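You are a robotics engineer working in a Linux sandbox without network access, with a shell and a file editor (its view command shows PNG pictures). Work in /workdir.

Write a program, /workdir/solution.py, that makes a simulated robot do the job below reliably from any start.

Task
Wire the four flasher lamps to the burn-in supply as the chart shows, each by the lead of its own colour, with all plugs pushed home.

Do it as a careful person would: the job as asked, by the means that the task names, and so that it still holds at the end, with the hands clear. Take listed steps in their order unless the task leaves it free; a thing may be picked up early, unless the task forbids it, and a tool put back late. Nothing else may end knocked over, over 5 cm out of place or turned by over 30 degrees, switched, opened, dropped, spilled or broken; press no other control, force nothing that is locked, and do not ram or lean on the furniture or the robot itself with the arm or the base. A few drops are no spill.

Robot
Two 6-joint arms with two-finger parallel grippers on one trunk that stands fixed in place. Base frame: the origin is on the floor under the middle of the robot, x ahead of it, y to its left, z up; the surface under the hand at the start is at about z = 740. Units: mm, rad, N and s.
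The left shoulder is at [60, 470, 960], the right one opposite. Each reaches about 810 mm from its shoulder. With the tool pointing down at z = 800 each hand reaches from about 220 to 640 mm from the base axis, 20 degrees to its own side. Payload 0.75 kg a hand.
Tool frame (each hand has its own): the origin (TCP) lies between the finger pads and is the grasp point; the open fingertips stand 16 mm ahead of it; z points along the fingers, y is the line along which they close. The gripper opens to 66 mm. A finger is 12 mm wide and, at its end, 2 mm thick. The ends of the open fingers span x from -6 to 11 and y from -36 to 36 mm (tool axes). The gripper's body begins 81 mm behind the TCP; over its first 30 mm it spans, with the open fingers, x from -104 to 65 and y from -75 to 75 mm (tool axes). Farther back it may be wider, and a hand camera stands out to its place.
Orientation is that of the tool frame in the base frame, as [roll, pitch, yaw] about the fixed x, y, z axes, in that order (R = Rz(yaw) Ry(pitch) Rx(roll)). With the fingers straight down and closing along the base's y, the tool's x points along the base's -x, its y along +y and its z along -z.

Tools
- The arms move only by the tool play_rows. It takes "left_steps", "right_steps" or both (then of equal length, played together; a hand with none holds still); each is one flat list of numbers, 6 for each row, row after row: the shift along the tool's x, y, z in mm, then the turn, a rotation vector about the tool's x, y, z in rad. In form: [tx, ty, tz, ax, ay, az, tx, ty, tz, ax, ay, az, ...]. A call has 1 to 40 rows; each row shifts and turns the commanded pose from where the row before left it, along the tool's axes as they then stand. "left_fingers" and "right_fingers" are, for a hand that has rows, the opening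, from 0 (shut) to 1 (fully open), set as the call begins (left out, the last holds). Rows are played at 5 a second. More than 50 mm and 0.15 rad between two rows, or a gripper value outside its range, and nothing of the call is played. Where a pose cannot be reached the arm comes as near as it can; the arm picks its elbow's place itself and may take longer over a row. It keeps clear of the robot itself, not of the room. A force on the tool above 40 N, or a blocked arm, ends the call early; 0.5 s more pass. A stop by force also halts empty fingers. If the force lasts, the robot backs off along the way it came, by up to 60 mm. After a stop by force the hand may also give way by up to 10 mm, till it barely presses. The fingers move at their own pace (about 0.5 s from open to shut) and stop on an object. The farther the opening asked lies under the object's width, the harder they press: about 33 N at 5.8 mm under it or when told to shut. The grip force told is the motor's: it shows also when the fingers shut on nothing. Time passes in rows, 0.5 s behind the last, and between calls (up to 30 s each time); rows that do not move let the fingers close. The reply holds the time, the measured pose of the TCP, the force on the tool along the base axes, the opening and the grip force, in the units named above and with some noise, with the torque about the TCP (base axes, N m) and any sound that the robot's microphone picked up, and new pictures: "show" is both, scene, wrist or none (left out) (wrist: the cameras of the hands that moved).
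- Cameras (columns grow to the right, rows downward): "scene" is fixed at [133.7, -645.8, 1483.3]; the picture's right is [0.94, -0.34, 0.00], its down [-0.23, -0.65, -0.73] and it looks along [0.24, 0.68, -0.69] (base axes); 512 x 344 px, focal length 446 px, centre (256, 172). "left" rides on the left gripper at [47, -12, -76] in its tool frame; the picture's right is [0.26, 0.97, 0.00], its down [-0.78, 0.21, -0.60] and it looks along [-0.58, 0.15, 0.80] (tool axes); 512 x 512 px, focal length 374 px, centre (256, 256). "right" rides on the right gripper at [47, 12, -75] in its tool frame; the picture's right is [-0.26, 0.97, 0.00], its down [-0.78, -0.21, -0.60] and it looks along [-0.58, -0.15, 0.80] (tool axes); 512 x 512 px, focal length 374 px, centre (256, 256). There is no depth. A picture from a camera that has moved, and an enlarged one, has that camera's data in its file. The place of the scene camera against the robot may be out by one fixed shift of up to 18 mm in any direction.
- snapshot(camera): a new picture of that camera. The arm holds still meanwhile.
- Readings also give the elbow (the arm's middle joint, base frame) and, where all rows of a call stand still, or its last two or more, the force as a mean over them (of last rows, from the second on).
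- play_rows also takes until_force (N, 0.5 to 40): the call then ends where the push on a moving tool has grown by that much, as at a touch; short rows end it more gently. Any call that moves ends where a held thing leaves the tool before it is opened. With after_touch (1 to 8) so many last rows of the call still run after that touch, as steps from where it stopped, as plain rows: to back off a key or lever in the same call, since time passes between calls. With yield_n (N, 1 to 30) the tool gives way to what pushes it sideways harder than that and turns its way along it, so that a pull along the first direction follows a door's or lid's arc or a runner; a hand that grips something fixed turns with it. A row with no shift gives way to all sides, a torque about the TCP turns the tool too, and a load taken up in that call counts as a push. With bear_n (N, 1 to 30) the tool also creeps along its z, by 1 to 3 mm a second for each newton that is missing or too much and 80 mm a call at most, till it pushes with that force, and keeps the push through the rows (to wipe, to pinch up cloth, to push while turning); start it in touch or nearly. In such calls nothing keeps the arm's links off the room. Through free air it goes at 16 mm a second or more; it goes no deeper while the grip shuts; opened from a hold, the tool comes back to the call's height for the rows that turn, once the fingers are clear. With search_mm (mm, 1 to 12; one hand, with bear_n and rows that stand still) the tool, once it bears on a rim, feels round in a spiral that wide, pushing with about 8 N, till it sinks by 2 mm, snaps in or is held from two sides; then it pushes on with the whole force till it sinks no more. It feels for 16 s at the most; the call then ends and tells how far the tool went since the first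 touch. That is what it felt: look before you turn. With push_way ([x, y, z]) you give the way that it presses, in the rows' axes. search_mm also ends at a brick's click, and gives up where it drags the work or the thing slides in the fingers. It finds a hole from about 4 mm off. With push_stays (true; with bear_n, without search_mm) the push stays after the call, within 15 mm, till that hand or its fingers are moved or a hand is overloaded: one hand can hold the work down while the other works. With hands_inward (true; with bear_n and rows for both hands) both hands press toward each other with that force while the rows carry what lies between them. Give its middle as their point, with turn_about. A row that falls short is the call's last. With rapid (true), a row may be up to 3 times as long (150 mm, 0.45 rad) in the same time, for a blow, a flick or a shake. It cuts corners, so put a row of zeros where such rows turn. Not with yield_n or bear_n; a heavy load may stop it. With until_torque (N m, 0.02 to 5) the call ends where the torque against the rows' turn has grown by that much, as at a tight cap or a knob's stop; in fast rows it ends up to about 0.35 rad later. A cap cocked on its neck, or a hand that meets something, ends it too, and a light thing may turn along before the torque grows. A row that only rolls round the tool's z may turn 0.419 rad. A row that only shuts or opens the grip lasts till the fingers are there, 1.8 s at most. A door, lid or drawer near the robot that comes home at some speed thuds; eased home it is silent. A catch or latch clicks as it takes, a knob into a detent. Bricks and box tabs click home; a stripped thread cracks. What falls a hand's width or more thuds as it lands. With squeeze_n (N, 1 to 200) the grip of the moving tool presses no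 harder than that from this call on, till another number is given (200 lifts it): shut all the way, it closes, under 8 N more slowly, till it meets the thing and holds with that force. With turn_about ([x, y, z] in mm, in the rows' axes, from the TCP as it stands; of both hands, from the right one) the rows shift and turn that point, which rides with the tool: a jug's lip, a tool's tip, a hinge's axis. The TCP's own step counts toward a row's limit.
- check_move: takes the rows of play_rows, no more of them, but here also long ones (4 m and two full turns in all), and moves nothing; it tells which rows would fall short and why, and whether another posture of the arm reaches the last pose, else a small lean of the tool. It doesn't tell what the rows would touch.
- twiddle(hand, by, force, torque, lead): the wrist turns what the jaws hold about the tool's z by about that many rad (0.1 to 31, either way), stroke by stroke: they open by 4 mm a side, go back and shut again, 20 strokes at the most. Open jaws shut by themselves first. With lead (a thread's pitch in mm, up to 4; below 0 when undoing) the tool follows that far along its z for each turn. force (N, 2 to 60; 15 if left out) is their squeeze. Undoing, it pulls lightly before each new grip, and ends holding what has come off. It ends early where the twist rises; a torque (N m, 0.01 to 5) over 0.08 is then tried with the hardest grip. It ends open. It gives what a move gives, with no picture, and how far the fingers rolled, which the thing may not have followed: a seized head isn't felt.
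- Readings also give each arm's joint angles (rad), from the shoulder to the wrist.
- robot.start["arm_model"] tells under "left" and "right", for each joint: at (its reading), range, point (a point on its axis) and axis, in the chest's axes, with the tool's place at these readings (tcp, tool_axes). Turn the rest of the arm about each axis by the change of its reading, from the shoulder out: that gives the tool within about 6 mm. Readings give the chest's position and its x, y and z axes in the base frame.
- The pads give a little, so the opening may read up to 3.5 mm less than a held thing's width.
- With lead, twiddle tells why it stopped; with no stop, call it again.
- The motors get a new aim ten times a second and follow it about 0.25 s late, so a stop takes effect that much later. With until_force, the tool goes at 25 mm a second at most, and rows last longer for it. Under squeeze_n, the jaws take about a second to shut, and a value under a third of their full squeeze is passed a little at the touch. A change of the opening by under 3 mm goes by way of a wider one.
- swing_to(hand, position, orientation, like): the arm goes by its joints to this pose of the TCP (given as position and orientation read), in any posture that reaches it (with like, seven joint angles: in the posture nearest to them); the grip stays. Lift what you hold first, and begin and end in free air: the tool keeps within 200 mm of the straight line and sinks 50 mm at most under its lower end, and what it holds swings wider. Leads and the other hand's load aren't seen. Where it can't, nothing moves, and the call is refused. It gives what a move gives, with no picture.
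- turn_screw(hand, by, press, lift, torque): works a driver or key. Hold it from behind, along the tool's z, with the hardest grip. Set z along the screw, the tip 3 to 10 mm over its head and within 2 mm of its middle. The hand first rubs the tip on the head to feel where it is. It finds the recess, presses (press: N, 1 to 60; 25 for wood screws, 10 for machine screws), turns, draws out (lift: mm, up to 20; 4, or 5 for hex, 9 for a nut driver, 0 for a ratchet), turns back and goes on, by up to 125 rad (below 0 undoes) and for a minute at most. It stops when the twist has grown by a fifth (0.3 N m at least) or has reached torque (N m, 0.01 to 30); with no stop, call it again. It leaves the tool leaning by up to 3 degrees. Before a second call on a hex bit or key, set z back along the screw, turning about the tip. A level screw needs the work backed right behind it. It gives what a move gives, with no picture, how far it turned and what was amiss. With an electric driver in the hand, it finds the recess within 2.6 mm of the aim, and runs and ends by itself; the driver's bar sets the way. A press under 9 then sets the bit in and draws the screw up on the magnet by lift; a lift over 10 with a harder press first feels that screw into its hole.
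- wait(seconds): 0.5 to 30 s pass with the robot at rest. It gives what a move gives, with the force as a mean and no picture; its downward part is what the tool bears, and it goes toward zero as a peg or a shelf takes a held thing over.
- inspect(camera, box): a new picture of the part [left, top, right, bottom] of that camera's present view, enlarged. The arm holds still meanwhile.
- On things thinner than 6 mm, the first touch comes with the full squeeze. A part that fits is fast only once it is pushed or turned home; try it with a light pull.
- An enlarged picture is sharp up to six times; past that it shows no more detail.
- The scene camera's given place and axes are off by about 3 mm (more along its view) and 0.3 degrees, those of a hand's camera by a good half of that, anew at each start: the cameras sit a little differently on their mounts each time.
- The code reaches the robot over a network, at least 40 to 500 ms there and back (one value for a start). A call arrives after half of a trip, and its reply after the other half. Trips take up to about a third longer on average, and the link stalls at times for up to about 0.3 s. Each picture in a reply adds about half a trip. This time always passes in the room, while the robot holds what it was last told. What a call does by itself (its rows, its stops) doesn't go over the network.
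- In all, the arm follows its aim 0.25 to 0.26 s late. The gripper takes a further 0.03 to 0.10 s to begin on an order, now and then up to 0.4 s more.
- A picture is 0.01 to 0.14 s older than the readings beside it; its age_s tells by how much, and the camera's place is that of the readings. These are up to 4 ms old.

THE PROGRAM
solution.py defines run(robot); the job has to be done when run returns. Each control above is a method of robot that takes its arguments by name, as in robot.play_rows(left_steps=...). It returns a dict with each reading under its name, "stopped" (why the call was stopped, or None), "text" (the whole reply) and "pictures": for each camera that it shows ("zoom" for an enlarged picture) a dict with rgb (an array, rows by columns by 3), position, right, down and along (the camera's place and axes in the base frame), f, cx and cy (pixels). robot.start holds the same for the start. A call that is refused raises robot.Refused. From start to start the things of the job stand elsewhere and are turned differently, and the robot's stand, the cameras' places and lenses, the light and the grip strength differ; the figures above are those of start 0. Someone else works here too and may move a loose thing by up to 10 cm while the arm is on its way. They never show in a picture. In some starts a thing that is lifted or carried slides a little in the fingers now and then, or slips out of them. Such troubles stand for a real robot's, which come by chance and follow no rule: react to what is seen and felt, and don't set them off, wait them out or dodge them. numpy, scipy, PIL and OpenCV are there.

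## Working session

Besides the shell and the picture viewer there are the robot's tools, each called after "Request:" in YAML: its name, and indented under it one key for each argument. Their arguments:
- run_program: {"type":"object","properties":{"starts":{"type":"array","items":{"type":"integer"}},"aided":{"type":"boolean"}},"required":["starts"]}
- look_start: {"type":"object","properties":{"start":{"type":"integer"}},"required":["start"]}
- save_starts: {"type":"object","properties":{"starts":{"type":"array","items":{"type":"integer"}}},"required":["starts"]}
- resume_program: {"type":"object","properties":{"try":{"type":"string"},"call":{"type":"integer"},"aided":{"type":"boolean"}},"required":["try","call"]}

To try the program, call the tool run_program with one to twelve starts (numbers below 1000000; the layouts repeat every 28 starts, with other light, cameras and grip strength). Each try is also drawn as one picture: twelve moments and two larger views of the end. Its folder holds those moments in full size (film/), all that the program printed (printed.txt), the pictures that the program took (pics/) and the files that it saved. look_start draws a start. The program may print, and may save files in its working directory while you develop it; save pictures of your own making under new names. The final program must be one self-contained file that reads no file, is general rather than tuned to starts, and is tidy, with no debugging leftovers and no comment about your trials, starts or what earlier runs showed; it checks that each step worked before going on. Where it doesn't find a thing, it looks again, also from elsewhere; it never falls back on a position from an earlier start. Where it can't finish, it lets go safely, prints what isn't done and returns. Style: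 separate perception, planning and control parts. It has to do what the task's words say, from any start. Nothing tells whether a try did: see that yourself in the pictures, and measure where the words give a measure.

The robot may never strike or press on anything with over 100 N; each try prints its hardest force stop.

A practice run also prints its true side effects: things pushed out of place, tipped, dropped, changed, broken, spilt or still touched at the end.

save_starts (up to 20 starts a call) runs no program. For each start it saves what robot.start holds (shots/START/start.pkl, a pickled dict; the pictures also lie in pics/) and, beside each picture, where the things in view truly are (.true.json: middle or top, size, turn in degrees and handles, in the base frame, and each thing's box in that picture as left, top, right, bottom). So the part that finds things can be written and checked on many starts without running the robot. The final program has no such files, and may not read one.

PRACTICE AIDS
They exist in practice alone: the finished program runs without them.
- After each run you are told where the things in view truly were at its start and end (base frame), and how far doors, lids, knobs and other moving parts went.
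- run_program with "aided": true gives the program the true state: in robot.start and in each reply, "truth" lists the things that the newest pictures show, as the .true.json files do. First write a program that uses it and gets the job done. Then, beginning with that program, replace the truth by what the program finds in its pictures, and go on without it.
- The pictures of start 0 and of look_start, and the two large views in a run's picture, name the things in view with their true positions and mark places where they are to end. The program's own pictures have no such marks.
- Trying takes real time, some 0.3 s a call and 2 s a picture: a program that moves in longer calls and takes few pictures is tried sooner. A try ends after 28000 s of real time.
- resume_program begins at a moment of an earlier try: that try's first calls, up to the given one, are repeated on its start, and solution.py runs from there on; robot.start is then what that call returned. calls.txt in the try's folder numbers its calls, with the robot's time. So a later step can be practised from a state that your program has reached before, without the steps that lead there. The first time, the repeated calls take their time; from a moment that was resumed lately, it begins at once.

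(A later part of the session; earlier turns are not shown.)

Request:
run_program:
  starts: [1,2,5,9,11,12,14,16,18,21]

```text
start 1: the program crashed; ended at 615 s after 311 calls; force stops 0; side effects: none; picture: runs/019_start1/film.png
truly, at the start (base frame, mm): blue lead middle [264.0, 129.0, 742.0]; blue plug middle [296.0, 10.0, 746.0], turned -162.0 degrees; blue plug middle [335.0, 29.0, 746.0], turned -173.0 degrees; yellow lead middle [393.0, 151.0, 742.0]; yellow plug middle [395.0, 27.0, 746.0], turned 111.0 degrees; yellow plug middle [438.0, 36.0, 746.0], turned 103.0 degrees; green lead middle [245.0, -268.0, 738.0]; green plug middle [288.0, -152.0, 746.0], turned 131.0 degrees; green plug middle [326.0, -175.0, 746.0], turned 152.0 degrees; red lead middle [443.0, -208.0, 742.0]; red plug middle [423.0, -87.0, 746.0], turned -85.0 degrees; red plug middle [467.0, -87.0, 746.0], turned -96.0 degrees; black knob middle [353.0, 415.0, 749.0], turned -90.0 degrees
truly, at the end (base frame, mm): blue lead middle [405.0, -182.0, 759.0]; blue plug middle [509.0, -300.0, 778.0], turned 82.0 degrees; blue plug middle [509.0, -66.0, 778.0], turned -46.0 degrees; yellow lead middle [404.0, -94.0, 756.0]; yellow plug middle [509.0, -205.0, 778.0], turned 163.0 degrees; yellow plug middle [509.0, 21.0, 777.0], turned 105.0 degrees; green lead middle [403.0, 0.0, 760.0]; green plug middle [509.0, 115.0, 778.0], turned 147.0 degrees; green plug middle [510.0, -111.0, 778.0], turned 6.0 degrees; red lead middle [405.0, 93.0, 759.0]; red plug middle [510.0, 210.0, 778.0], turned -84.0 degrees; red plug middle [510.0, -23.0, 778.0], turned -89.0 degrees; yellow fuse middle [439.0, 385.0, 760.0], turned 0.0 degrees; black knob middle [353.0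, 415.0, 749.0], turned -90.0 degrees; buzzer middle [439.0, 431.0, 761.0], turned -90.0 degrees; orange terminal plug middle [483.0, 385.0, 760.0], turned 90.0 degrees
Traceback (most recent call last):
  File "solution.py", line 4, in run
    core.Job(hooks.Counting(robot)).run()
    ~~~~~~~~~~~~~~~~~~~~~~~~~~~~~~~~~~~^^
  File "/workdir/core.py", line 1634, in run
    self.wire()
    ~~~~~~~~~^^
  File "/workdir/core.py", line 1628, in wire
    keep('seated', views[socket.point[1] < 0], pose)
                   ~~~~~^^^^^^^^^^^^^^^^^^^^^
TypeError: list indices must be integers or slices, not numpy.bool

start 2: the program crashed; ended at 607 s after 317 calls; force stops 0; side effects: none; picture: runs/019_start2/film.png
truly, at the start (base frame, mm): blue lead middle [305.0, 323.0, 742.0]; blue plug middle [281.0, 202.0, 746.0], turned 96.0 degrees; blue plug middle [325.0, 201.0, 746.0], turned 95.0 degrees; yellow lead middle [453.0, 340.0, 742.0]; yellow plug middle [396.0, 240.0, 746.0], turned 55.0 degrees; yellow plug middle [432.0, 215.0, 746.0], turned 58.0 degrees; green lead middle [339.0, -17.0, 742.0]; green plug middle [392.0, 94.0, 746.0], turned -123.0 degrees; green plug middle [428.0, 68.0, 746.0], turned -132.0 degrees; red lead middle [417.0, -198.0, 742.0]; red plug middle [358.0, -89.0, 746.0], turned -66.0 degrees; red plug middle [400.0, -76.0, 746.0], turned -77.0 degrees
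truly, at the end (base frame, mm): blue lead middle [356.0, -76.0, 756.0]; blue plug middle [459.0, -200.0, 777.0], turned 173.0 degrees; blue plug middle [459.0, 33.0, 777.0], turned -178.0 degrees; yellow lead middle [422.0, -16.0, 785.0]; yellow plug middle [459.0, 121.0, 777.0], turned 143.0 degrees; yellow plug middle [459.0, -106.0, 779.0], turned 91.0 degrees; green lead middle [354.0, 99.0, 754.0]; green plug middle [459.0, 215.0, 777.0], turned -177.0 degrees; green plug middle [459.0, -11.0, 777.0], turned 103.0 degrees; red lead middle [386.0, 150.0, 764.0]; red plug middle [459.0, 309.0, 777.0], turned -105.0 degrees; red plug middle [459.0, 77.0, 777.0], turned -95.0 degrees; thumb nut middle [398.0, -532.0, 831.0], turned -90.0 degrees; scrap tray middle [383.0, -400.0, 755.0], turned -90.0 degrees; filter guard middle [398.0, -605.0, 830.0], turned -90.0 degrees; clogged filter middle [398.0, -605.0, 804.0], turned -90.0 degrees
Traceback (most recent call last):
  File "solution.py", line 4, in run
    core.Job(hooks.Counting(robot)).run()
    ~~~~~~~~~~~~~~~~~~~~~~~~~~~~~~~~~~~^^
  File "/workdir/core.py", line 1634, in run
    self.wire()
    ~~~~~~~~~^^
  File "/workdir/core.py", line 1628, in wire
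    keep('seated', views[socket.point[1] < 0], pose)
                   ~~~~~^^^^^^^^^^^^^^^^^^^^^
TypeError: list indices must be integers or slices, not numpy.bool

start 5: the program crashed; ended at 959 s after 470 calls; force stops 0; side effects: none; picture: runs/019_start5/film.png
truly, at the start (base frame, mm): blue lead middle [246.0, 287.0, 742.0]; blue plug middle [232.0, 165.0, 746.0], turned 100.0 degrees; blue plug middle [276.0, 168.0, 746.0], turned 100.0 degrees; yellow lead middle [447.0, 332.0, 742.0]; yellow plug middle [387.0, 229.0, 746.0], turned 65.0 degrees; yellow plug middle [425.0, 208.0, 746.0], turned 61.0 degrees; green lead middle [340.0, -21.0, 742.0]; green plug middle [376.0, 97.0, 746.0], turned -114.0 degrees; green plug middle [415.0, 77.0, 746.0], turned -123.0 degrees; red lead middle [412.0, -201.0, 742.0]; red plug middle [376.0, -83.0, 746.0], turned -77.0 degrees; red plug middle [420.0, -78.0, 746.0], turned -88.0 degrees; scrap tray middle [383.0, -400.0, 755.0], turned -90.0 degrees
truly, at the end (base frame, mm): blue lead middle [355.0, -84.0, 760.0]; blue plug middle [460.0, -200.0, 778.0], turned 169.0 degrees; blue plug middle [460.0, 33.0, 778.0], turned -64.0 degrees; yellow lead middle [374.0, 16.0, 759.0]; yellow plug middle [460.0, 121.0, 778.0], turned 128.0 degrees; yellow plug middle [459.0, -105.0, 778.0], turned -141.0 degrees; green lead middle [355.0, 100.0, 754.0]; green plug middle [459.0, 215.0, 778.0], turned -104.0 degrees; green plug middle [460.0, -11.0, 778.0], turned -154.0 degrees; red lead middle [405.0, 214.0, 766.0]; red plug middle [459.0, 78.0, 778.0], turned -96.0 degrees; red plug middle [459.0, 310.0, 778.0], turned 91.0 degrees; scrap tray middle [383.0, -400.0, 755.0],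 turned -90.0 degrees; timer card middle [475.0, 485.0, 769.0], turned -90.0 degrees; parts holder middle [433.0, 508.0, 748.0], turned -90.0 degrees; fume extractor middle [398.0, -605.0, 787.0], turned -90.0 degrees
Trying again, as the left arm was stopped: stopped in row 5 (left hand): the held thing left the tool; the commanded pose is now the measured one.
Trying again, as the yellow lead is not where it was seen.
Trying again, as the left arm was stopped: out of reach.
Trying again, as the yellow lead is not where it was seen.
Trying again, as the lead slipped in the right hand.
Trying again, as the left arm was stopped: out of reach.
Trying again, as the left arm was stopped: out of reach.
Trying again, as the left arm was stopped: out of reach.
Trying again, as the left arm was stopped: out of reach.
Trying again, as the left arm was stopped: out of reach.
Trying again, as the left arm was stopped: out of reach.
Trying again, as the left arm was stopped: out of reach.
Trying again, as the right arm was stopped: out of reach.
Traceback (most recent call last):
  File "solution.py", line 4, in run
    core.Job(hooks.Counting(robot)).run()
    ~~~~~~~~~~~~~~~~~~~~~~~~~~~~~~~~~~~^^
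  File "/workdir/core.py", line 1634, in run
    self.wire()
    ~~~~~~~~~^^
  File "/workdir/core.py", line 1628, in wire
    keep('seated', views[socket.point[1] < 0], pose)
                   ~~~~~^^^^^^^^^^^^^^^^^^^^^
TypeError: list indices must be integers or slices, not numpy.bool

start 9: the program crashed; ended at 592 s after 313 calls; force stops 0; side effects: none; picture: runs/019_start9/film.png
truly, at the start (base frame, mm): blue lead middle [308.0, 99.0, 742.0]; blue plug middle [298.0, -24.0, 746.0], turned 102.0 degrees; blue plug middle [341.0, -20.0, 746.0], turned 102.0 degrees; yellow lead middle [446.0, 211.0, 742.0]; yellow plug middle [403.0, 95.0, 746.0], turned 89.0 degrees; yellow plug middle [446.0, 87.0, 746.0], turned 81.0 degrees; green lead middle [310.0, -277.0, 742.0]; green plug middle [318.0, -154.0, 746.0], turned -101.0 degrees; green plug middle [361.0, -165.0, 746.0], turned -110.0 degrees; red lead middle [395.0, -169.0, 742.0]; red plug middle [396.0, -43.0, 746.0], turned -100.0 degrees; red plug middle [438.0, -57.0, 746.0], turned -108.0 degrees; scrap tray middle [433.0, -500.0, 755.0], turned -90.0 degrees; yellow fuse middle [439.0, 385.0, 760.0], turned 0.0 degrees; orange terminal plug middle [483.0, 385.0, 760.0], turned 90.0 degrees; black knob middle [353.0, 415.0, 749.0], turned -90.0 degrees
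truly, at the end (base frame, mm): blue lead middle [405.0, -182.0, 758.0]; blue plug middle [509.0, -300.0, 778.0], turned 92.0 degrees; blue plug middle [509.0, -67.0, 778.0], turned 123.0 degrees; yellow lead middle [404.0, -90.0, 756.0]; yellow plug middle [509.0, 21.0, 778.0], turned 93.0 degrees; green lead middle [403.0, 1.0, 759.0]; green plug middle [509.0, 115.0, 777.0], turned 160.0 degrees; green plug middle [509.0, -111.0, 778.0], turned 108.0 degrees; red lead middle [474.0, 41.0, 773.0]; red plug middle [509.0, 209.0, 777.0], turned 177.0 degrees; red plug middle [509.0, -24.0, 778.0], turned -92.0 degrees; yellow fuse middle [439.0, 385.0, 760.0], turned 0.0 degrees; black knob middle [353.0, 415.0, 749.0], turned -90.0 degrees; buzzer middle [439.0, 431.0, 761.0], turned -90.0 degrees; orange terminal plug middle [483.0, 385.0, 760.0], turned 90.0 degrees; relay middle [483.0, 431.0, 764.0], turned 90.0 degrees
Trying again, as the left arm was stopped: stopped in row 10 (left hand): the held thing left the tool; the commanded pose is now the measured one.
Traceback (most recent call last):
  File "solution.py", line 4, in run
    core.Job(hooks.Counting(robot)).run()
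    ~~~~~~~~~~~~~~~~~~~~~~~~~~~~~~~~~~~^^
  File "/workdir/core.py", line 1634, in run
    self.wire()
    ~~~~~~~~~^^
  File "/workdir/core.py", line 1628, in wire
    keep('seated', views[socket.point[1] < 0], pose)
                   ~~~~~^^^^^^^^^^^^^^^^^^^^^
TypeError: list indices must be integers or slices, not numpy.bool

start 11: the program crashed; ended at 748 s after 410 calls; force stops 1, the hardest at 40 N; side effects: none; picture: runs/019_start11/film.png
truly, at the start (base frame, mm): blue lead middle [402.0, 92.0, 742.0]; blue plug middle [317.0, 3.0, 746.0], turned 62.0 degrees; blue plug middle [353.0, -21.0, 746.0], turned 63.0 degrees; yellow lead middle [479.0, 211.0, 743.0]; yellow plug middle [417.0, 111.0, 746.0], turned 60.0 degrees; yellow plug middle [454.0, 88.0, 746.0], turned 58.0 degrees; green lead middle [291.0, -233.0, 742.0]; green plug middle [296.0, -110.0, 746.0], turned -99.0 degrees; green plug middle [339.0, -120.0, 746.0], turned -109.0 degrees; red lead middle [452.0, -248.0, 742.0]; red plug middle [402.0, -135.0, 746.0], turned -70.0 degrees; red plug middle [444.0, -125.0, 746.0], turned -81.0 degrees; orange terminal plug middle [483.0, 385.0, 760.0], turned 90.0 degrees; black knob middle [353.0, 415.0, 749.0], turned -90.0 degrees; timer card middle [525.0, 385.0, 769.0], turned -90.0 degrees; parts holder middle [483.0, 408.0, 748.0], turned -90.0 degrees
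truly, at the end (base frame, mm): blue lead middle [442.0, -143.0, 761.0]; blue plug middle [509.0, -67.0, 777.0], turned 97.0 degrees; blue plug middle [509.0, -298.0, 778.0], turned 81.0 degrees; yellow lead middle [404.0, -97.0, 755.0]; yellow plug middle [510.0, -205.0, 779.0], turned -10.0 degrees; yellow plug middle [509.0, 21.0, 778.0], turned 88.0 degrees; green lead middle [407.0, 8.0, 760.0]; green plug middle [510.0, 115.0, 778.0], turned -108.0 degrees; green plug middle [509.0, -112.0, 779.0], turned 7.0 degrees; red lead middle [437.0, 44.0, 763.0]; red plug middle [509.0, 209.0, 778.0], turned -106.0 degrees; red plug middle [509.0, -24.0, 778.0], turned -93.0 degrees; yellow fuse middle [439.0, 385.0, 760.0], turned 0.0 degrees; black knob middle [353.0, 415.0, 749.0], turned -90.0 degrees; buzzer middle [439.0, 431.0, 761.0], turned -90.0 degrees; orange terminal plug middle [483.0, 385.0, 760.0], turned 90.0 degrees
Trying again, as the fingers shut to 0.2 mm, which is not the blue lead.
Trying again, as the left arm was stopped: stopped in row 6 (left hand): the force on the tool passed its limit at 40 N (the readings are from after the stop); the commanded pose is now the measured one.
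Trying again, as the fingers shut to 0.1 mm, which is not the yellow lead.
Trying again, as the fingers shut to 0.0 mm, which is not the yellow lead.
Trying again, as the fingers shut to 0.0 mm, which is not the yellow lead.
Trying again, as the fingers shut to 0.0 mm, which is not the green lead.
Traceback (most recent call last):
  File "solution.py", line 4, in run
    core.Job(hooks.Counting(robot)).run()
    ~~~~~~~~~~~~~~~~~~~~~~~~~~~~~~~~~~~^^
  File "/workdir/core.py", line 1634, in run
    self.wire()
    ~~~~~~~~~^^
  File "/workdir/core.py", line 1628, in wire
    keep('seated', views[socket.point[1] < 0], pose)
                   ~~~~~^^^^^^^^^^^^^^^^^^^^^
TypeError: list indices must be integers or slices, not numpy.bool

start 12: the program crashed; ended at 670 s after 343 calls; force stops 0; side effects: none; picture: runs/019_start12/film.png
truly, at the start (base frame, mm): blue lead middle [326.0, 240.0, 742.0]; blue plug middle [339.0, 118.0, 746.0], turned 113.0 degrees; blue plug middle [381.0, 130.0, 746.0], turned 116.0 degrees; yellow lead middle [416.0, 139.0, 742.0]; yellow plug middle [364.0, 26.0, 746.0], turned 80.0 degrees; yellow plug middle [407.0, 17.0, 746.0], turned 74.0 degrees; green lead middle [287.0, -184.0, 742.0]; green plug middle [279.0, -60.0, 746.0], turned -93.0 degrees; green plug middle [323.0, -65.0, 746.0], turned -103.0 degrees; red lead middle [416.0, -212.0, 742.0]; red plug middle [455.0, -95.0, 746.0], turned -113.0 degrees; red plug middle [494.0, -116.0, 746.0], turned -124.0 degrees; yellow fuse middle [439.0, 435.0, 760.0], turned 0.0 degrees; orange terminal plug middle [483.0, 435.0, 760.0], turned 90.0 degrees; timer card middle [525.0, 435.0, 769.0], turned -90.0 degrees; parts holder middle [483.0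, 458.0, 748.0], turned -90.0 degrees
truly, at the end (base frame, mm): blue lead middle [409.0, -116.0, 757.0]; blue plug middle [509.0, -250.0, 777.0], turned 103.0 degrees; blue plug middle [509.0, -17.0, 777.0], turned -114.0 degrees; yellow lead middle [413.0, -50.0, 758.0]; yellow plug middle [510.0, -155.0, 778.0], turned 128.0 degrees; yellow plug middle [509.0, 71.0, 777.0], turned -164.0 degrees; green lead middle [410.0, 60.0, 761.0]; green plug middle [510.0, 165.0, 777.0], turned 161.0 degrees; green plug middle [510.0, -61.0, 778.0], turned 146.0 degrees; red lead middle [429.0, 99.0, 762.0]; red plug middle [509.0, 259.0, 778.0], turned -91.0 degrees; red plug middle [509.0, 27.0, 777.0], turned 111.0 degrees; yellow fuse middle [439.0, 435.0, 760.0], turned 0.0 degrees; scrap tray middle [433.0, -450.0, 755.0], turned -90.0 degrees; orange terminal plug middle [483.0, 435.0, 760.0], turned 90.0 degrees; timer card middle [525.0, 435.0, 769.0], turned -90.0 degrees
Traceback (most recent call last):
  File "solution.py", line 4, in run
    core.Job(hooks.Counting(robot)).run()
    ~~~~~~~~~~~~~~~~~~~~~~~~~~~~~~~~~~~^^
  File "/workdir/core.py", line 1634, in run
    self.wire()
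    ~~~~~~~~~^^
  File "/workdir/core.py", line 1628, in wire
    keep('seated', views[socket.point[1] < 0], pose)
                   ~~~~~^^^^^^^^^^^^^^^^^^^^^
TypeError: list indices must be integers or slices, not numpy.bool

start 14: the program crashed; ended at 1526 s after 691 calls; force stops 0; side effects: none; picture: runs/019_start14/film.png
truly, at the start (base frame, mm): blue lead middle [284.0, 225.0, 742.0]; blue plug middle [304.0, 103.0, 746.0], turned 117.0 degrees; blue plug middle [346.0, 118.0, 746.0], turned 118.0 degrees; yellow lead middle [438.0, 177.0, 742.0]; yellow plug middle [433.0, 54.0, 746.0], turned 108.0 degrees; yellow plug middle [477.0, 60.0, 746.0], turned 99.0 degrees; green lead middle [337.0, -188.0, 742.0]; green plug middle [308.0, -68.0, 746.0], turned -83.0 degrees; green plug middle [352.0, -66.0, 746.0], turned -93.0 degrees; red lead middle [471.0, -135.0, 742.0]; red plug middle [402.0, -33.0, 746.0], turned -60.0 degrees; red plug middle [442.0, -15.0, 746.0], turned -71.0 degrees; yellow fuse middle [439.0, 435.0, 760.0], turned 0.0 degrees; orange terminal plug middle [483.0, 435.0, 760.0], turned 90.0 degrees; timer card middle [525.0, 435.0, 769.0], turned -90.0 degrees; black knob middle [353.0, 465.0, 749.0], turned -90.0 degrees
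truly, at the end (base frame, mm): blue lead middle [404.0, -132.0, 757.0]; blue plug middle [509.0, -250.0, 777.0], turned -177.0 degrees; blue plug middle [510.0, -17.0, 778.0], turned -97.0 degrees; yellow lead middle [418.0, -20.0, 765.0]; yellow plug middle [509.0, -155.0, 778.0], turned 89.0 degrees; yellow plug middle [509.0, 71.0, 777.0], turned -90.0 degrees; green lead middle [423.0, 48.0, 758.0]; green plug middle [509.0, -60.0, 777.0], turned 157.0 degrees; green plug middle [509.0, 165.0, 777.0], turned -175.0 degrees; red lead middle [410.0, 124.0, 760.0]; red plug middle [509.0, 259.0, 778.0], turned 144.0 degrees; red plug middle [509.0, 27.0, 777.0], turned -95.0 degrees; yellow fuse middle [439.0, 435.0, 760.0], turned 0.0 degrees; black knob middle [353.0, 465.0, 749.0], turned -90.0 degrees; scrap tray middle [433.0, -450.0, 755.0], turned -90.0 degrees; orange terminal plug middle [483.0, 435.0, 760.0], turned 90.0 degrees
The plug has come out of the yellow lead's socket on the supply.
The plug has come out of the yellow lead's socket on the lamp.
Trying again, as the yellow lead is not where it was seen.
Trying again, as the fingers shut to 0.7 mm, which is not the yellow lead.
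Trying again, as the yellow lead is not where it was seen.
Trying again, as the yellow lead is not where it was seen.
Trying again, as the yellow lead is not where it was seen.
Trying again, as the left arm was stopped: out of reach.
Trying again, as the right arm was stopped: out of reach.
Trying again, as the fingers shut to 0.0 mm, which is not the yellow lead.
Trying again, as the fingers shut to 2.1 mm, which is not the blue lead.
Trying again, as the yellow lead is not where it was seen.
Trying again, as the fingers shut to 0.0 mm, which is not the yellow lead.
Trying again, as the fingers shut to 1.5 mm, which is not the yellow lead.
Trying again, as the yellow lead is not where it was seen.
Trying again, as the fingers shut to 0.0 mm, which is not the yellow lead.
Trying again, as the yellow lead is not where it was seen.
Trying again, as the fingers shut to 0.0 mm, which is not the yellow lead.
Traceback (most recent call last):
  File "solution.py", line 4, in run
    core.Job(hooks.Counting(robot)).run()
    ~~~~~~~~~~~~~~~~~~~~~~~~~~~~~~~~~~~^^
  File "/workdir/core.py", line 1634, in run
    self.wire()
    ~~~~~~~~~^^
  File "/workdir/core.py", line 1628, in wire
    keep('seated', views[socket.point[1] < 0], pose)
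                   ~~~~~^^^^^^^^^^^^^^^^^^^^^
TypeError: list indices must be integers or slices, not numpy.bool

start 16: the program crashed; ended at 722 s after 388 calls; force stops 0; side effects: none; picture: runs/019_start16/film.png
truly, at the start (base frame, mm): blue lead middle [323.0, 228.0, 742.0]; blue plug middle [266.0, 119.0, 746.0], turned 80.0 degrees; blue plug middle [308.0, 106.0, 746.0], turned 79.0 degrees; yellow lead middle [447.0, 339.0, 742.0]; yellow plug middle [396.0, 238.0, 746.0], turned 35.0 degrees; yellow plug middle [433.0, 214.0, 746.0], turned 87.0 degrees; green lead middle [361.0, -143.0, 742.0]; green plug middle [274.0, -56.0, 746.0], turned -54.0 degrees; green plug middle [310.0, -30.0, 746.0], turned -77.0 degrees; red lead middle [352.0, -205.0, 744.0]; red plug middle [372.0, -84.0, 746.0], turned 72.0 degrees; red plug middle [413.0, -96.0, 746.0], turned 68.0 degrees; orange terminal plug middle [433.0, 485.0, 760.0], turned 90.0 degrees; scrap tray middle [383.0, -400.0, 755.0], turned -90.0 degrees; timer card middle [475.0, 485.0, 769.0], turned -90.0 degrees; parts holder middle [433.0, 508.0, 748.0], turned -90.0 degrees
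truly, at the end (base frame, mm): blue lead middle [374.0, -83.0, 759.0]; blue plug middle [459.0, 33.0, 777.0], turned -131.0 degrees; blue plug middle [459.0, -200.0, 777.0], turned -176.0 degrees; yellow lead middle [355.0, 7.0, 754.0]; yellow plug middle [459.0, -105.0, 777.0], turned 93.0 degrees; yellow plug middle [459.0, 121.0, 778.0], turned -88.0 degrees; green lead middle [358.0, 90.0, 756.0]; green plug middle [459.0, 215.0, 777.0], turned 176.0 degrees; green plug middle [460.0, -11.0, 777.0], turned -110.0 degrees; red lead middle [389.0, 194.0, 765.0]; red plug middle [459.0, 310.0, 777.0], turned -103.0 degrees; red plug middle [459.0, 77.0, 778.0], turned -94.0 degrees; thumb nut middle [398.0, -532.0, 831.0], turned -90.0 degrees; scrap tray middle [383.0, -400.0, 755.0], turned -90.0 degrees; orange terminal plug middle [433.0, 485.0, 760.0], turned 90.0 degrees; timer card middle [475.0, 485.0, 769.0], turned -90.0 degrees
Trying again, as the left arm was stopped: out of reach.
Trying again, as the fingers shut to 0.0 mm, which is not the blue lead.
Trying again, as the lead slipped in the left hand.
Traceback (most recent call last):
  File "solution.py", line 4, in run
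    core.Job(hooks.Counting(robot)).run()
    ~~~~~~~~~~~~~~~~~~~~~~~~~~~~~~~~~~~^^
  File "/workdir/core.py", line 1634, in run
    self.wire()
    ~~~~~~~~~^^
  File "/workdir/core.py", line 1628, in wire
    keep('seated', views[socket.point[1] < 0], pose)
                   ~~~~~^^^^^^^^^^^^^^^^^^^^^
TypeError: list indices must be integers or slices, not numpy.bool

start 18: the program crashed; ended at 1421 s after 661 calls; force stops 1, the hardest at 40 N; side effects: none; picture: runs/019_start18/film.png
truly, at the start (base frame, mm): blue lead middle [329.0, 268.0, 742.0]; blue plug middle [279.0, 155.0, 746.0], turned 83.0 degrees; blue plug middle [321.0, 145.0, 746.0], turned 82.0 degrees; yellow lead middle [459.0, 306.0, 742.0]; yellow plug middle [469.0, 183.0, 746.0], turned 115.0 degrees; yellow plug middle [511.0, 195.0, 746.0], turned 107.0 degrees; green lead middle [454.0, 35.0, 742.0]; green plug middle [368.0, 124.0, 746.0], turned -54.0 degrees; green plug middle [405.0, 149.0, 746.0], turned -60.0 degrees; red lead middle [488.0, -100.0, 743.0]; red plug middle [436.0, -2.0, 746.0], turned -37.0 degrees; red plug middle [470.0, 25.0, 746.0], turned -119.0 degrees; yellow fuse middle [439.0, 535.0, 760.0], turned 0.0 degrees; orange terminal plug middle [483.0, 535.0, 760.0], turned 90.0 degrees; timer card middle [525.0, 535.0, 769.0], turned -90.0 degrees; buzzer middle [439.0, 581.0, 761.0], turned -90.0 degrees
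truly, at the end (base frame, mm): blue lead middle [406.0, -32.0, 758.0]; blue plug middle [510.0, -150.0, 778.0], turned -160.0 degrees; blue plug middle [509.0, 83.0, 779.0], turned 31.0 degrees; yellow lead middle [434.0, 54.0, 761.0]; yellow plug middle [509.0, 171.0, 778.0], turned 84.0 degrees; yellow plug middle [510.0, -55.0, 778.0], turned 92.0 degrees; green lead middle [382.0, 129.0, 753.0]; green plug middle [447.0, 261.0, 746.0], turned 128.0 degrees; green plug middle [509.0, 39.0, 777.0], turned -89.0 degrees; red lead middle [436.0, 252.0, 775.0]; red plug middle [510.0, 127.0, 778.0], turned -73.0 degrees; red plug middle [510.0, 360.0, 779.0], turned -87.0 degrees; scrap tray middle [433.0, -350.0, 755.0], turned -90.0 degrees
Trying again, as the left arm was stopped: stopped in row 5 (left hand): the force on the tool passed its limit at 40 N (the readings are from after the stop); the commanded pose is now the measured one.
The plug has come out of the red lead's socket on the supply.
Trying again, as the red lead is not where it was seen.
Trying again, as the red lead is not where it was seen.
Trying again, as the fingers shut to 0.1 mm, which is not the red lead.
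Trying again, as the plug lies so in the hand that it can't go into the red lead's socket on the lamp.
Trying again, as the red lead is not where it was seen.
Trying again, as the red lead is not where it was seen.
Trying again, as the red lead is not where it was seen.
Trying again, as the red lead is not where it was seen.
The plug has come out of the green lead's socket on the supply.
Trying again, as the fingers shut to 0.6 mm, which is not the green lead.
Traceback (most recent call last):
  File "solution.py", line 4, in run
    core.Job(hooks.Counting(robot)).run()
    ~~~~~~~~~~~~~~~~~~~~~~~~~~~~~~~~~~~^^
  File "/workdir/core.py", line 1634, in run
    self.wire()
    ~~~~~~~~~^^
  File "/workdir/core.py", line 1628, in wire
    keep('seated', views[socket.point[1] < 0], pose)
                   ~~~~~^^^^^^^^^^^^^^^^^^^^^
TypeError: list indices must be integers or slices, not numpy.bool

start 21: the program crashed; ended at 824 s after 345 calls; force stops 0; side effects: none; picture: runs/019_start21/film.png
truly, at the start (base frame, mm): blue lead middle [318.0, 78.0, 742.0]; blue plug middle [272.0, -36.0, 746.0], turned 85.0 degrees; blue plug middle [315.0, -45.0, 746.0], turned 85.0 degrees; yellow lead middle [389.0, 95.0, 742.0]; yellow plug middle [371.0, -27.0, 746.0], turned 102.0 degrees; yellow plug middle [415.0, -25.0, 746.0], turned 93.0 degrees; green lead middle [283.0, -340.0, 742.0]; green plug middle [267.0, -228.0, 746.0], turned -67.0 degrees; green plug middle [309.0, -217.0, 746.0], turned -83.0 degrees; red lead middle [379.0, -245.0, 742.0]; red plug middle [411.0, -126.0, 746.0], turned -109.0 degrees; red plug middle [451.0, -145.0, 746.0], turned -121.0 degrees; wiring chart middle [717.0, -136.0, 873.0], turned -97.0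 degrees; scrap tray middle [383.0, -500.0, 755.0], turned -90.0 degrees; parts holder middle [433.0, 408.0, 748.0], turned -90.0 degrees
truly, at the end (base frame, mm): blue lead middle [367.0, -166.0, 773.0]; blue plug middle [459.0, -300.0, 778.0], turned 96.0 degrees; blue plug middle [459.0, -67.0, 778.0], turned -140.0 degrees; yellow lead middle [365.0, -74.0, 759.0]; yellow plug middle [459.0, -205.0, 778.0], turned 140.0 degrees; yellow plug middle [459.0, 21.0, 778.0], turned 103.0 degrees; green lead middle [355.0, -11.0, 761.0]; green plug middle [460.0, 115.0, 778.0], turned 91.0 degrees; green plug middle [459.0, -111.0, 777.0], turned 175.0 degrees; red lead middle [355.0, 90.0, 759.0]; red plug middle [460.0, 210.0, 778.0], turned 89.0 degrees; red plug middle [460.0, -23.0, 778.0], turned 152.0 degrees; yellow fuse middle [389.0, 385.0, 760.0], turned 0.0 degrees; orange terminal plug middle [433.0, 385.0, 760.0], turned 90.0 degrees; timer card middle [475.0, 385.0, 769.0], turned -90.0 degrees; parts holder middle [433.0, 408.0, 748.0], turned -90.0 degrees
Trying again, as the right arm was stopped: out of reach.
Trying again, as the right arm was stopped: out of reach.
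Trying again, as the left arm was stopped: out of reach.
Trying again, as the right arm was stopped: out of reach.
Traceback (most recent call last):
  File "solution.py", line 4, in run
    core.Job(hooks.Counting(robot)).run()
    ~~~~~~~~~~~~~~~~~~~~~~~~~~~~~~~~~~~^^
  File "/workdir/core.py", line 1634, in run
    self.wire()
    ~~~~~~~~~^^
  File "/workdir/core.py", line 1628, in wire
    keep('seated', views[socket.point[1] < 0], pose)
                   ~~~~~^^^^^^^^^^^^^^^^^^^^^
TypeError: list indices must be integers or slices, not numpy.bool
```

```bash
cd /workdir; ls; wc -l src/*.py; ls runs | tail -20
```

```text
__pycache__
build.sh
core.py
dev.py
devlib.py
ed.py
fitkin.py
fitkin2.py
hooks.py
kin.py
pics
runs
sfm.py
sh.py
sheet.py
shots
solution.py
src
start0
t_cal2.py
t_calib.py
t_f.py
t_g.py
t_h.py
t_k.py
t_lay.py
t_m.py
t_o.py
t_o2.py
t_p.py
t_q.py
t_rect.py
t_s.py
t_shape.py
t_shape2.py
t_t.py
tmp
tools_sheet.py
tools_truth.py
  183 src/a_base.py
  213 src/b_calib.py
   19 src/c_colour.py
  151 src/d_plug.py
  141 src/e_fixture.py
  157 src/f_table.py
  309 src/k_plan.py
  160 src/m_arm.py
  212 src/n_skills.py
   92 src/y_job.py
 1637 total
016_start0
017_start1
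017_start12
017_start18
017_start2
017_start21
017_start22
017_start23
017_start5
018_start0
019_start1
019_start11
019_start12
019_start14
019_start16
019_start18
019_start2
019_start21
019_start5
019_start9
```

```bash
cd /workdir; cat src/y_job.py src/n_skills.py
```

```text
class Job:
    """Looks at the table, makes the next move, and looks again, until all plugs are home."""

    MOST_MOVES = 45

    def __init__(self, robot):
        self.arms = {side: Arm(robot, side) for side in SIDES}
        self.sockets, self.planner = [], None
        self.phantoms = []    # plugs that were not there at a close look

    @property
    def open_sockets(self):
        return [socket for socket in self.sockets if not socket.filled]

    def closer_views(self):
        """Pictures of the table from nearer and from other sides than the lookouts."""
        views = []
        for side, arm in self.arms.items():
            target = np.array([-140, 90 if side == "left" else -90, 0])
            for pose in viewpoints(arm.model, side, target, (230, 280), 2, [arm.lookout]):
                arm.move(pose, step=42.0, rest=2, show="wrist")
                views.append(arm.view_of(arm.reply, side))
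            arm.withdraw()
        return views

    def find_plugs(self, table):
        wanted = Counter(socket.colour for socket in self.open_sockets)
        return [plug for colour, count in wanted.items() for plug in table.plugs(colour, count, self.phantoms)]

    def look(self, closely):
        """The table and the loose plugs on it; one that stays hidden is stood for by the end of its cable."""
        views = [arm.look() for arm in self.arms.values()]
        for socket in self.sockets:
            if socket.filled and shows_empty(views, socket):
                print(f"The plug has come out of {socket}.")
                socket.filled = False
        table = Table(views, self.sockets)
        plugs = self.find_plugs(table)
        if closely or len(plugs) < len(self.open_sockets):
            table = Table(views + self.closer_views(), self.sockets)
            plugs = self.find_plugs(table)
        for colour in Counter(s.colour for s in self.open_sockets) - Counter(plug.colour for plug in plugs):
            ends = [plug.pose for plug in plugs if plug.colour == colour]
            ends += [Pose(socket.point) for socket in self.sockets if socket.colour == colour and socket.filled]
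            stand_in = table.loose_end(colour, ends[0].to_world([-PLUG_BOOT - 8, 0, 0]) if ends else None)
            plugs += [stand_in] if stand_in else []
        return table, plugs

    def make(self, move):
        arm, colour = self.arms[move.hold.side], move.plug.colour
        try:
            held = pick_up(arm, move.plug, move.hold, self.planner)
            if move.socket:
                Insertion(arm, move.socket, held, self.planner).run()
            else:
                lay_down(arm, move.goal, held)
            self.planner.forget_failures(colour)
            self.phantoms = [plug for plug in self.phantoms if plug.colour != colour]
        except Failed as trouble:
            print(f"Trying again, as {trouble}.")
            self.planner.failures[move.hold.name] += 1
            if isinstance(trouble, NotThere) and move.hold.on_body:
                self.phantoms.append(move.plug)
            let_go(arm)
        arm.withdraw()

    def wire(self):
        stuck = False
        for _ in range(self.MOST_MOVES):
            table, plugs = self.look(closely=stuck)
            move = self.planner.next_move(plugs, table)
            note_table(self, table, plugs, move)
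            if not self.open_sockets or (stuck and move is None):
                break
            stuck = move is None
            if move:
                self.make(move)
        for socket in self.sockets:
            if socket.filled:
                views = [arm.zoom(socket.point - [15, 0, 0], 90) for arm in self.arms.values()]
                pose, share = seated_plug(views, socket)
                log('seated', socket.colour, socket.kind, pose.p - socket.point, share)
                keep('seated', views[socket.point[1] < 0], pose)

    def run(self):
        self.sockets = survey(self.arms)
        self.planner = Planner({side: arm.model for side, arm in self.arms.items()}, self.sockets)
        checkpoint(self)
        self.wire()
        log('DONE', [str(s) for s in self.open_sockets])


# ======================================================================================
# Control: the steps of the job
# ======================================================================================

def survey(arms):
    """Calibrates both arms on pictures of the bench, finds the sockets and reads the chart.

    From then on the arms move in the bench frame. Returns the sockets.
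    """
    models = {side: arm.model for side, arm in arms.items()}
    views, supply = [], []
    for arm in arms.values():
        arm.withdraw()
    for attempt in range(5):
        for side, arm in arms.items():
            sign = 1 if side == "left" else -1
            if supply:
                sights = [(np.mean(supply, 0) + [10, sign * 200, 20], (200, 260, 320), 2),
                          (np.mean(supply, 0) + [20, 0, 30], (190, 250, 310), 3)]
            else:
                sights = [([580, sign * 60 * attempt, TABLE_GUESS + 70], (340, 400, 460), 5)]
            for target, distances, count in sights:
                taken = [arm.lookout] + [view.q for view in views if view.side == side]
                for pose in viewpoints(arm.model, side, target, distances, count, taken):
                    arm.move(pose, step=42.0, rest=2, show="wrist")
                    views.append(arm.view_of(arm.reply, side))
            arm.withdraw()
            arm.gains[:] = white_gains([view.rgb for view in views if view.side == side])
        for view in views:
            view.layers.clear()
        points, fits = calibrate(models, views, feature_tracks(views))
        views_used = [view for view, count in zip(views, fits) if count >= 20]
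        supply, lamps = find_front(views_used, points)
        log('survey', len(points), fits.astype(int), len(supply), list(lamps))
        if len(lamps) == 4 and min(sum(view.side == side for view in views_used) for side in SIDES) >= 7:
            bench = bench_frame(supply, lamps)
            order = read_chart(views_used, bench)
            if order:
                for model in models.values():
                    model.base = bench.inv()
                return [Socket(kind, colour, bench.to_local(point)) for colour, supply_point in zip(order, supply)
                        for kind, point in (("supply", supply_point), ("lamp", lamps[colour]))]
    raise Failed("the supply, the four lamps and the chart were not all found")


BODY_WIDTHS = (9.0, 14.2)    # what the opening reads on a plug, held by its sides or askew
LEAST_WIDTH = 0.8    # under this, the fingers hold not even a cable


class NotThere(Failed):
    """A close look did not show what the look from afar had shown."""


def pick_up(arm, plug, hold, planner):
    """Takes a lead by a hold, aimed anew from close by, and lifts it. Returns the plug's pose in the tool frame."""
    opening = 24 if hold.on_body else 16
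    roomy = min(planner.clearance(hold.tool.shifted(height * UP), 40) for height in (48, 70, 95)) > 3
    arm.move(hold.tool.shifted(HAND_LIFT * UP), hold.tool.shifted(48 * UP), opening=40 if roomy else opening, rest=2)
    view = arm.zoom(hold.place.p, 80)
    if hold.on_body:
        pose, share = fit_lying_plug([view], plug.colour, plug.pose.shifted(max(0, PLUG_HALF - plug.pose.p[2]) * UP))
        place = place_on(pose, GRIP_BACK) if share > 0.4 else None
        log('hover', share, plug.pose.to_local(pose.p), pose.p[2], log_rot(pose.R.T @ rot_z(pose.yaw)) * 57.3)
    else:
        pose, place = None, find_cable(view, plug.colour, hold.place)
        log('hover cable', place and hold.place.to_local(place.p))
    keep('hover', view, pose)
    if place is None:
        raise NotThere(f"the {plug.colour} lead is not where it was seen")
    tool = place * hold.place.inv() * hold.tool
    arm.move(tool.shifted(18 * UP), opening=opening, step=15.0)
    arm.move(tool.shifted(9 * UP))
    arm.move(tool, step=5.0)
    if np.linalg.norm(arm.pose.p - tool.p) > 2:
        log('again', tool.to_local(arm.pose.p))
        arm.move(tool)
    miss = tool.to_local(arm.pose.p)
    width = arm.grip(0)
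    log('grip', miss, width)
    if not (BODY_WIDTHS[0] if hold.on_body else LEAST_WIDTH) < width < BODY_WIDTHS[1]:
        raise Failed(f"the fingers shut to {width:.1f} mm, which is not the {plug.colour} lead")
    held = held_by(arm.pose, pose) if hold.on_body else hold.tool.inv() * place_on(plug.pose, 0)
    arm.move(arm.pose.shifted(12 * UP), arm.pose.shifted([min(0, -70 - arm.pose.p[0]), 0, CARRY_HEIGHT - PLUG_HALF]),
             step=14.0)
    check_hold(arm, BODY_WIDTHS[0] if hold.on_body else LEAST_WIDTH)
    return held


def check_hold(arm, least):
    if arm.width < least:
        raise Failed(f"the lead slipped in the {arm.side} hand")


def lay_down(arm, spot, held):
    """Brings what the hand holds to a pose on the table, and lets go there.

    A plug that hangs by its cable is drawn backward on its way down, so that it lies stretched out.
    """
    tool = spot * held.inv()
    ahead = spot.R[:, 0] * (arm.width < BODY_WIDTHS[0]) * 20
    arm.move(tool.shifted((CARRY_HEIGHT - PLUG_HALF) * UP + ahead), step=22.0)
    check_hold(arm, LEAST_WIDTH)
    arm.move(tool.shifted(14 * UP + ahead / 2), step=15.0)
    arm.move(tool.shifted(2 * UP), step=6.0)
    arm.grip(22)
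    arm.move(tool.shifted(30 * UP), tool.shifted(HAND_LIFT * UP))


def let_go(arm):
    """Lays down what the hand still holds, away from the sockets, and raises the hand."""
    with suppress(Failed):
        if arm.pose.p[2] > 35 and LEAST_WIDTH < arm.width < BODY_WIDTHS[1]:
            arm.move(arm.pose.shifted([min(0, -AIRBORNE - 25 - arm.pose.p[0]), 0, 0]), step=12.0)
            arm.move(arm.pose.shifted(min(0, (28 if arm.width > BODY_WIDTHS[0] else 50) - arm.pose.p[2]) * UP), step=8.0)
    with suppress(Failed):
        arm.grip(max(arm.width, 20))
        arm.move(arm.pose.shifted(max(0, HAND_LIFT - arm.pose.p[2]) * UP), step=20.0)


class Insertion:
    """Guides a plug in the hand into its socket, by the hand's camera and then by feel."""

    VIEW_GAP = 15.0    # from this far before the socket, its rim shows beyond the plug

    def __init__(self, arm, socket, held, planner):
        self.arm, self.socket, self.held, self.planner = arm, socket, held, planner
        self.hole, self.roll = socket.point.copy(), 0.0

    @property
    def tip(self):
        """Where the pin's tip is, from the middle of the socket's mouth."""
        return (self.arm.pose * self.held).to_world(PIN_TIP) - self.hole

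    def tool_at(self, depth, y=0.0, z=0.0):
        return Pose(self.hole + [depth - PIN, y, z], rot_x(self.roll)) * self.held.inv()

    def choose_roll(self):
        self.roll, cost = self.planner.way_in(self.arm.side, self.held, self.socket)
        if cost == np.inf:
            raise Failed(f"the plug lies so in the hand that it can't go into {self.socket}")

    def sight(self):
        """Comes up to the socket and measures both it and the plug in one picture. False if they need a new look."""
        arm = self.arm
        _, y, z = rot_x(self.roll)[:, 1] * (-3 if arm.side == "left" else 3)
        arm.move(self.tool_at(-38, y, z + 5), self.tool_at(-self.VIEW_GAP, y, z), step=15.0, rest=2)
        check_hold(arm, BODY_WIDTHS[0])
        view = arm.zoom((arm.pose * self.held).to_world([-3, 0, 0]), 62)
        pose, share = fit_held_plug(view, self.socket.colour, arm.pose * self.held, askew=arm.width > 11.9)
        hole = find_socket(view, self.socket, self.hole)
        change = (arm.pose * self.held).inv() * pose
        log('sight', round(share, 2), change.p, log_rot(change.R) * 57.3, 'hole', None if hole is None else hole - self.socket.point, 'roll', round(self.roll, 2))
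        keep('sight', view, pose, hole)
        if share < 0.4:
            raise Failed(f"the {self.socket.colour} plug does not show between the fingers")
        self.held = arm.pose.inv() * pose
        if np.linalg.norm(change.to_world(PIN_TIP) - PIN_TIP) > 5.5:
            self.choose_roll()
            return False
        if hole is not None:
            self.hole = hole
        return True

    def push(self, force, depth, aside=(0, 0)):
        tool = self.tool_at(depth, *aside)
        self.arm.press(tool, (tool * self.held).to_world(PIN_TIP), [force, 0, 0])
        log('   push', force, self.tip, round(self.arm.force[0]), self.arm.reply.get("heard") or '')
        return "snap" in str(self.arm.reply.get("heard"))

    def enter(self, aside):
        """Leads the pin in and pushes, harder step by step. True once it has snapped home."""
        for depth in (-9, -5, -2):
            self.arm.move(self.tool_at(depth, *aside))
        log('   before', self.tip)
        snapped = self.push(2, 2.5, aside)
        for force in (6, 10, 13, 17, 21):
            depth, *here = self.tip
            if snapped or (force > 13 and depth < 2.5):
                break
            snapped = self.push(force, depth + 1.5, here if depth > 2.5 else aside)
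        return snapped

    def holds(self):
        """Pushes a last time, and tries the plug with a light pull."""
        depth, *here = self.tip
        self.push(13, depth + 0.5, here)
        depth, *here = self.tip
        self.push(-5, depth, here)
        held = self.tip[0] > depth - 1.5
        self.push(0, depth, here)
        return held

    def run(self):
        arm = self.arm
        self.choose_roll()
        arm.move(self.tool_at(-70, 0, CARRY_HEIGHT - SOCKET_HEIGHT), step=22.0)
        for aside in ((0, 0), (0, 0), (0, 0), (0, 1.3), (0, -1.3), (1.3, 0), (-1.3, 0)):
            if not self.sight():
                continue
            if self.enter(aside) and self.holds():
                self.socket.filled, self.socket.roll = True, self.roll
                arm.grip(19)
                arm.move(arm.pose.nudged([0, 0, -22, 0, 0, 0]), step=8.0)
                arm.move(arm.pose.shifted([-30, 0, 70]))
                return
            depth, *here = self.tip
            if depth < 2.5:
                self.hole[0] += np.clip(depth, -2, 2)
            self.push(-3, -6, here)
        raise Failed(f"the plug would not go into {self.socket}")
```

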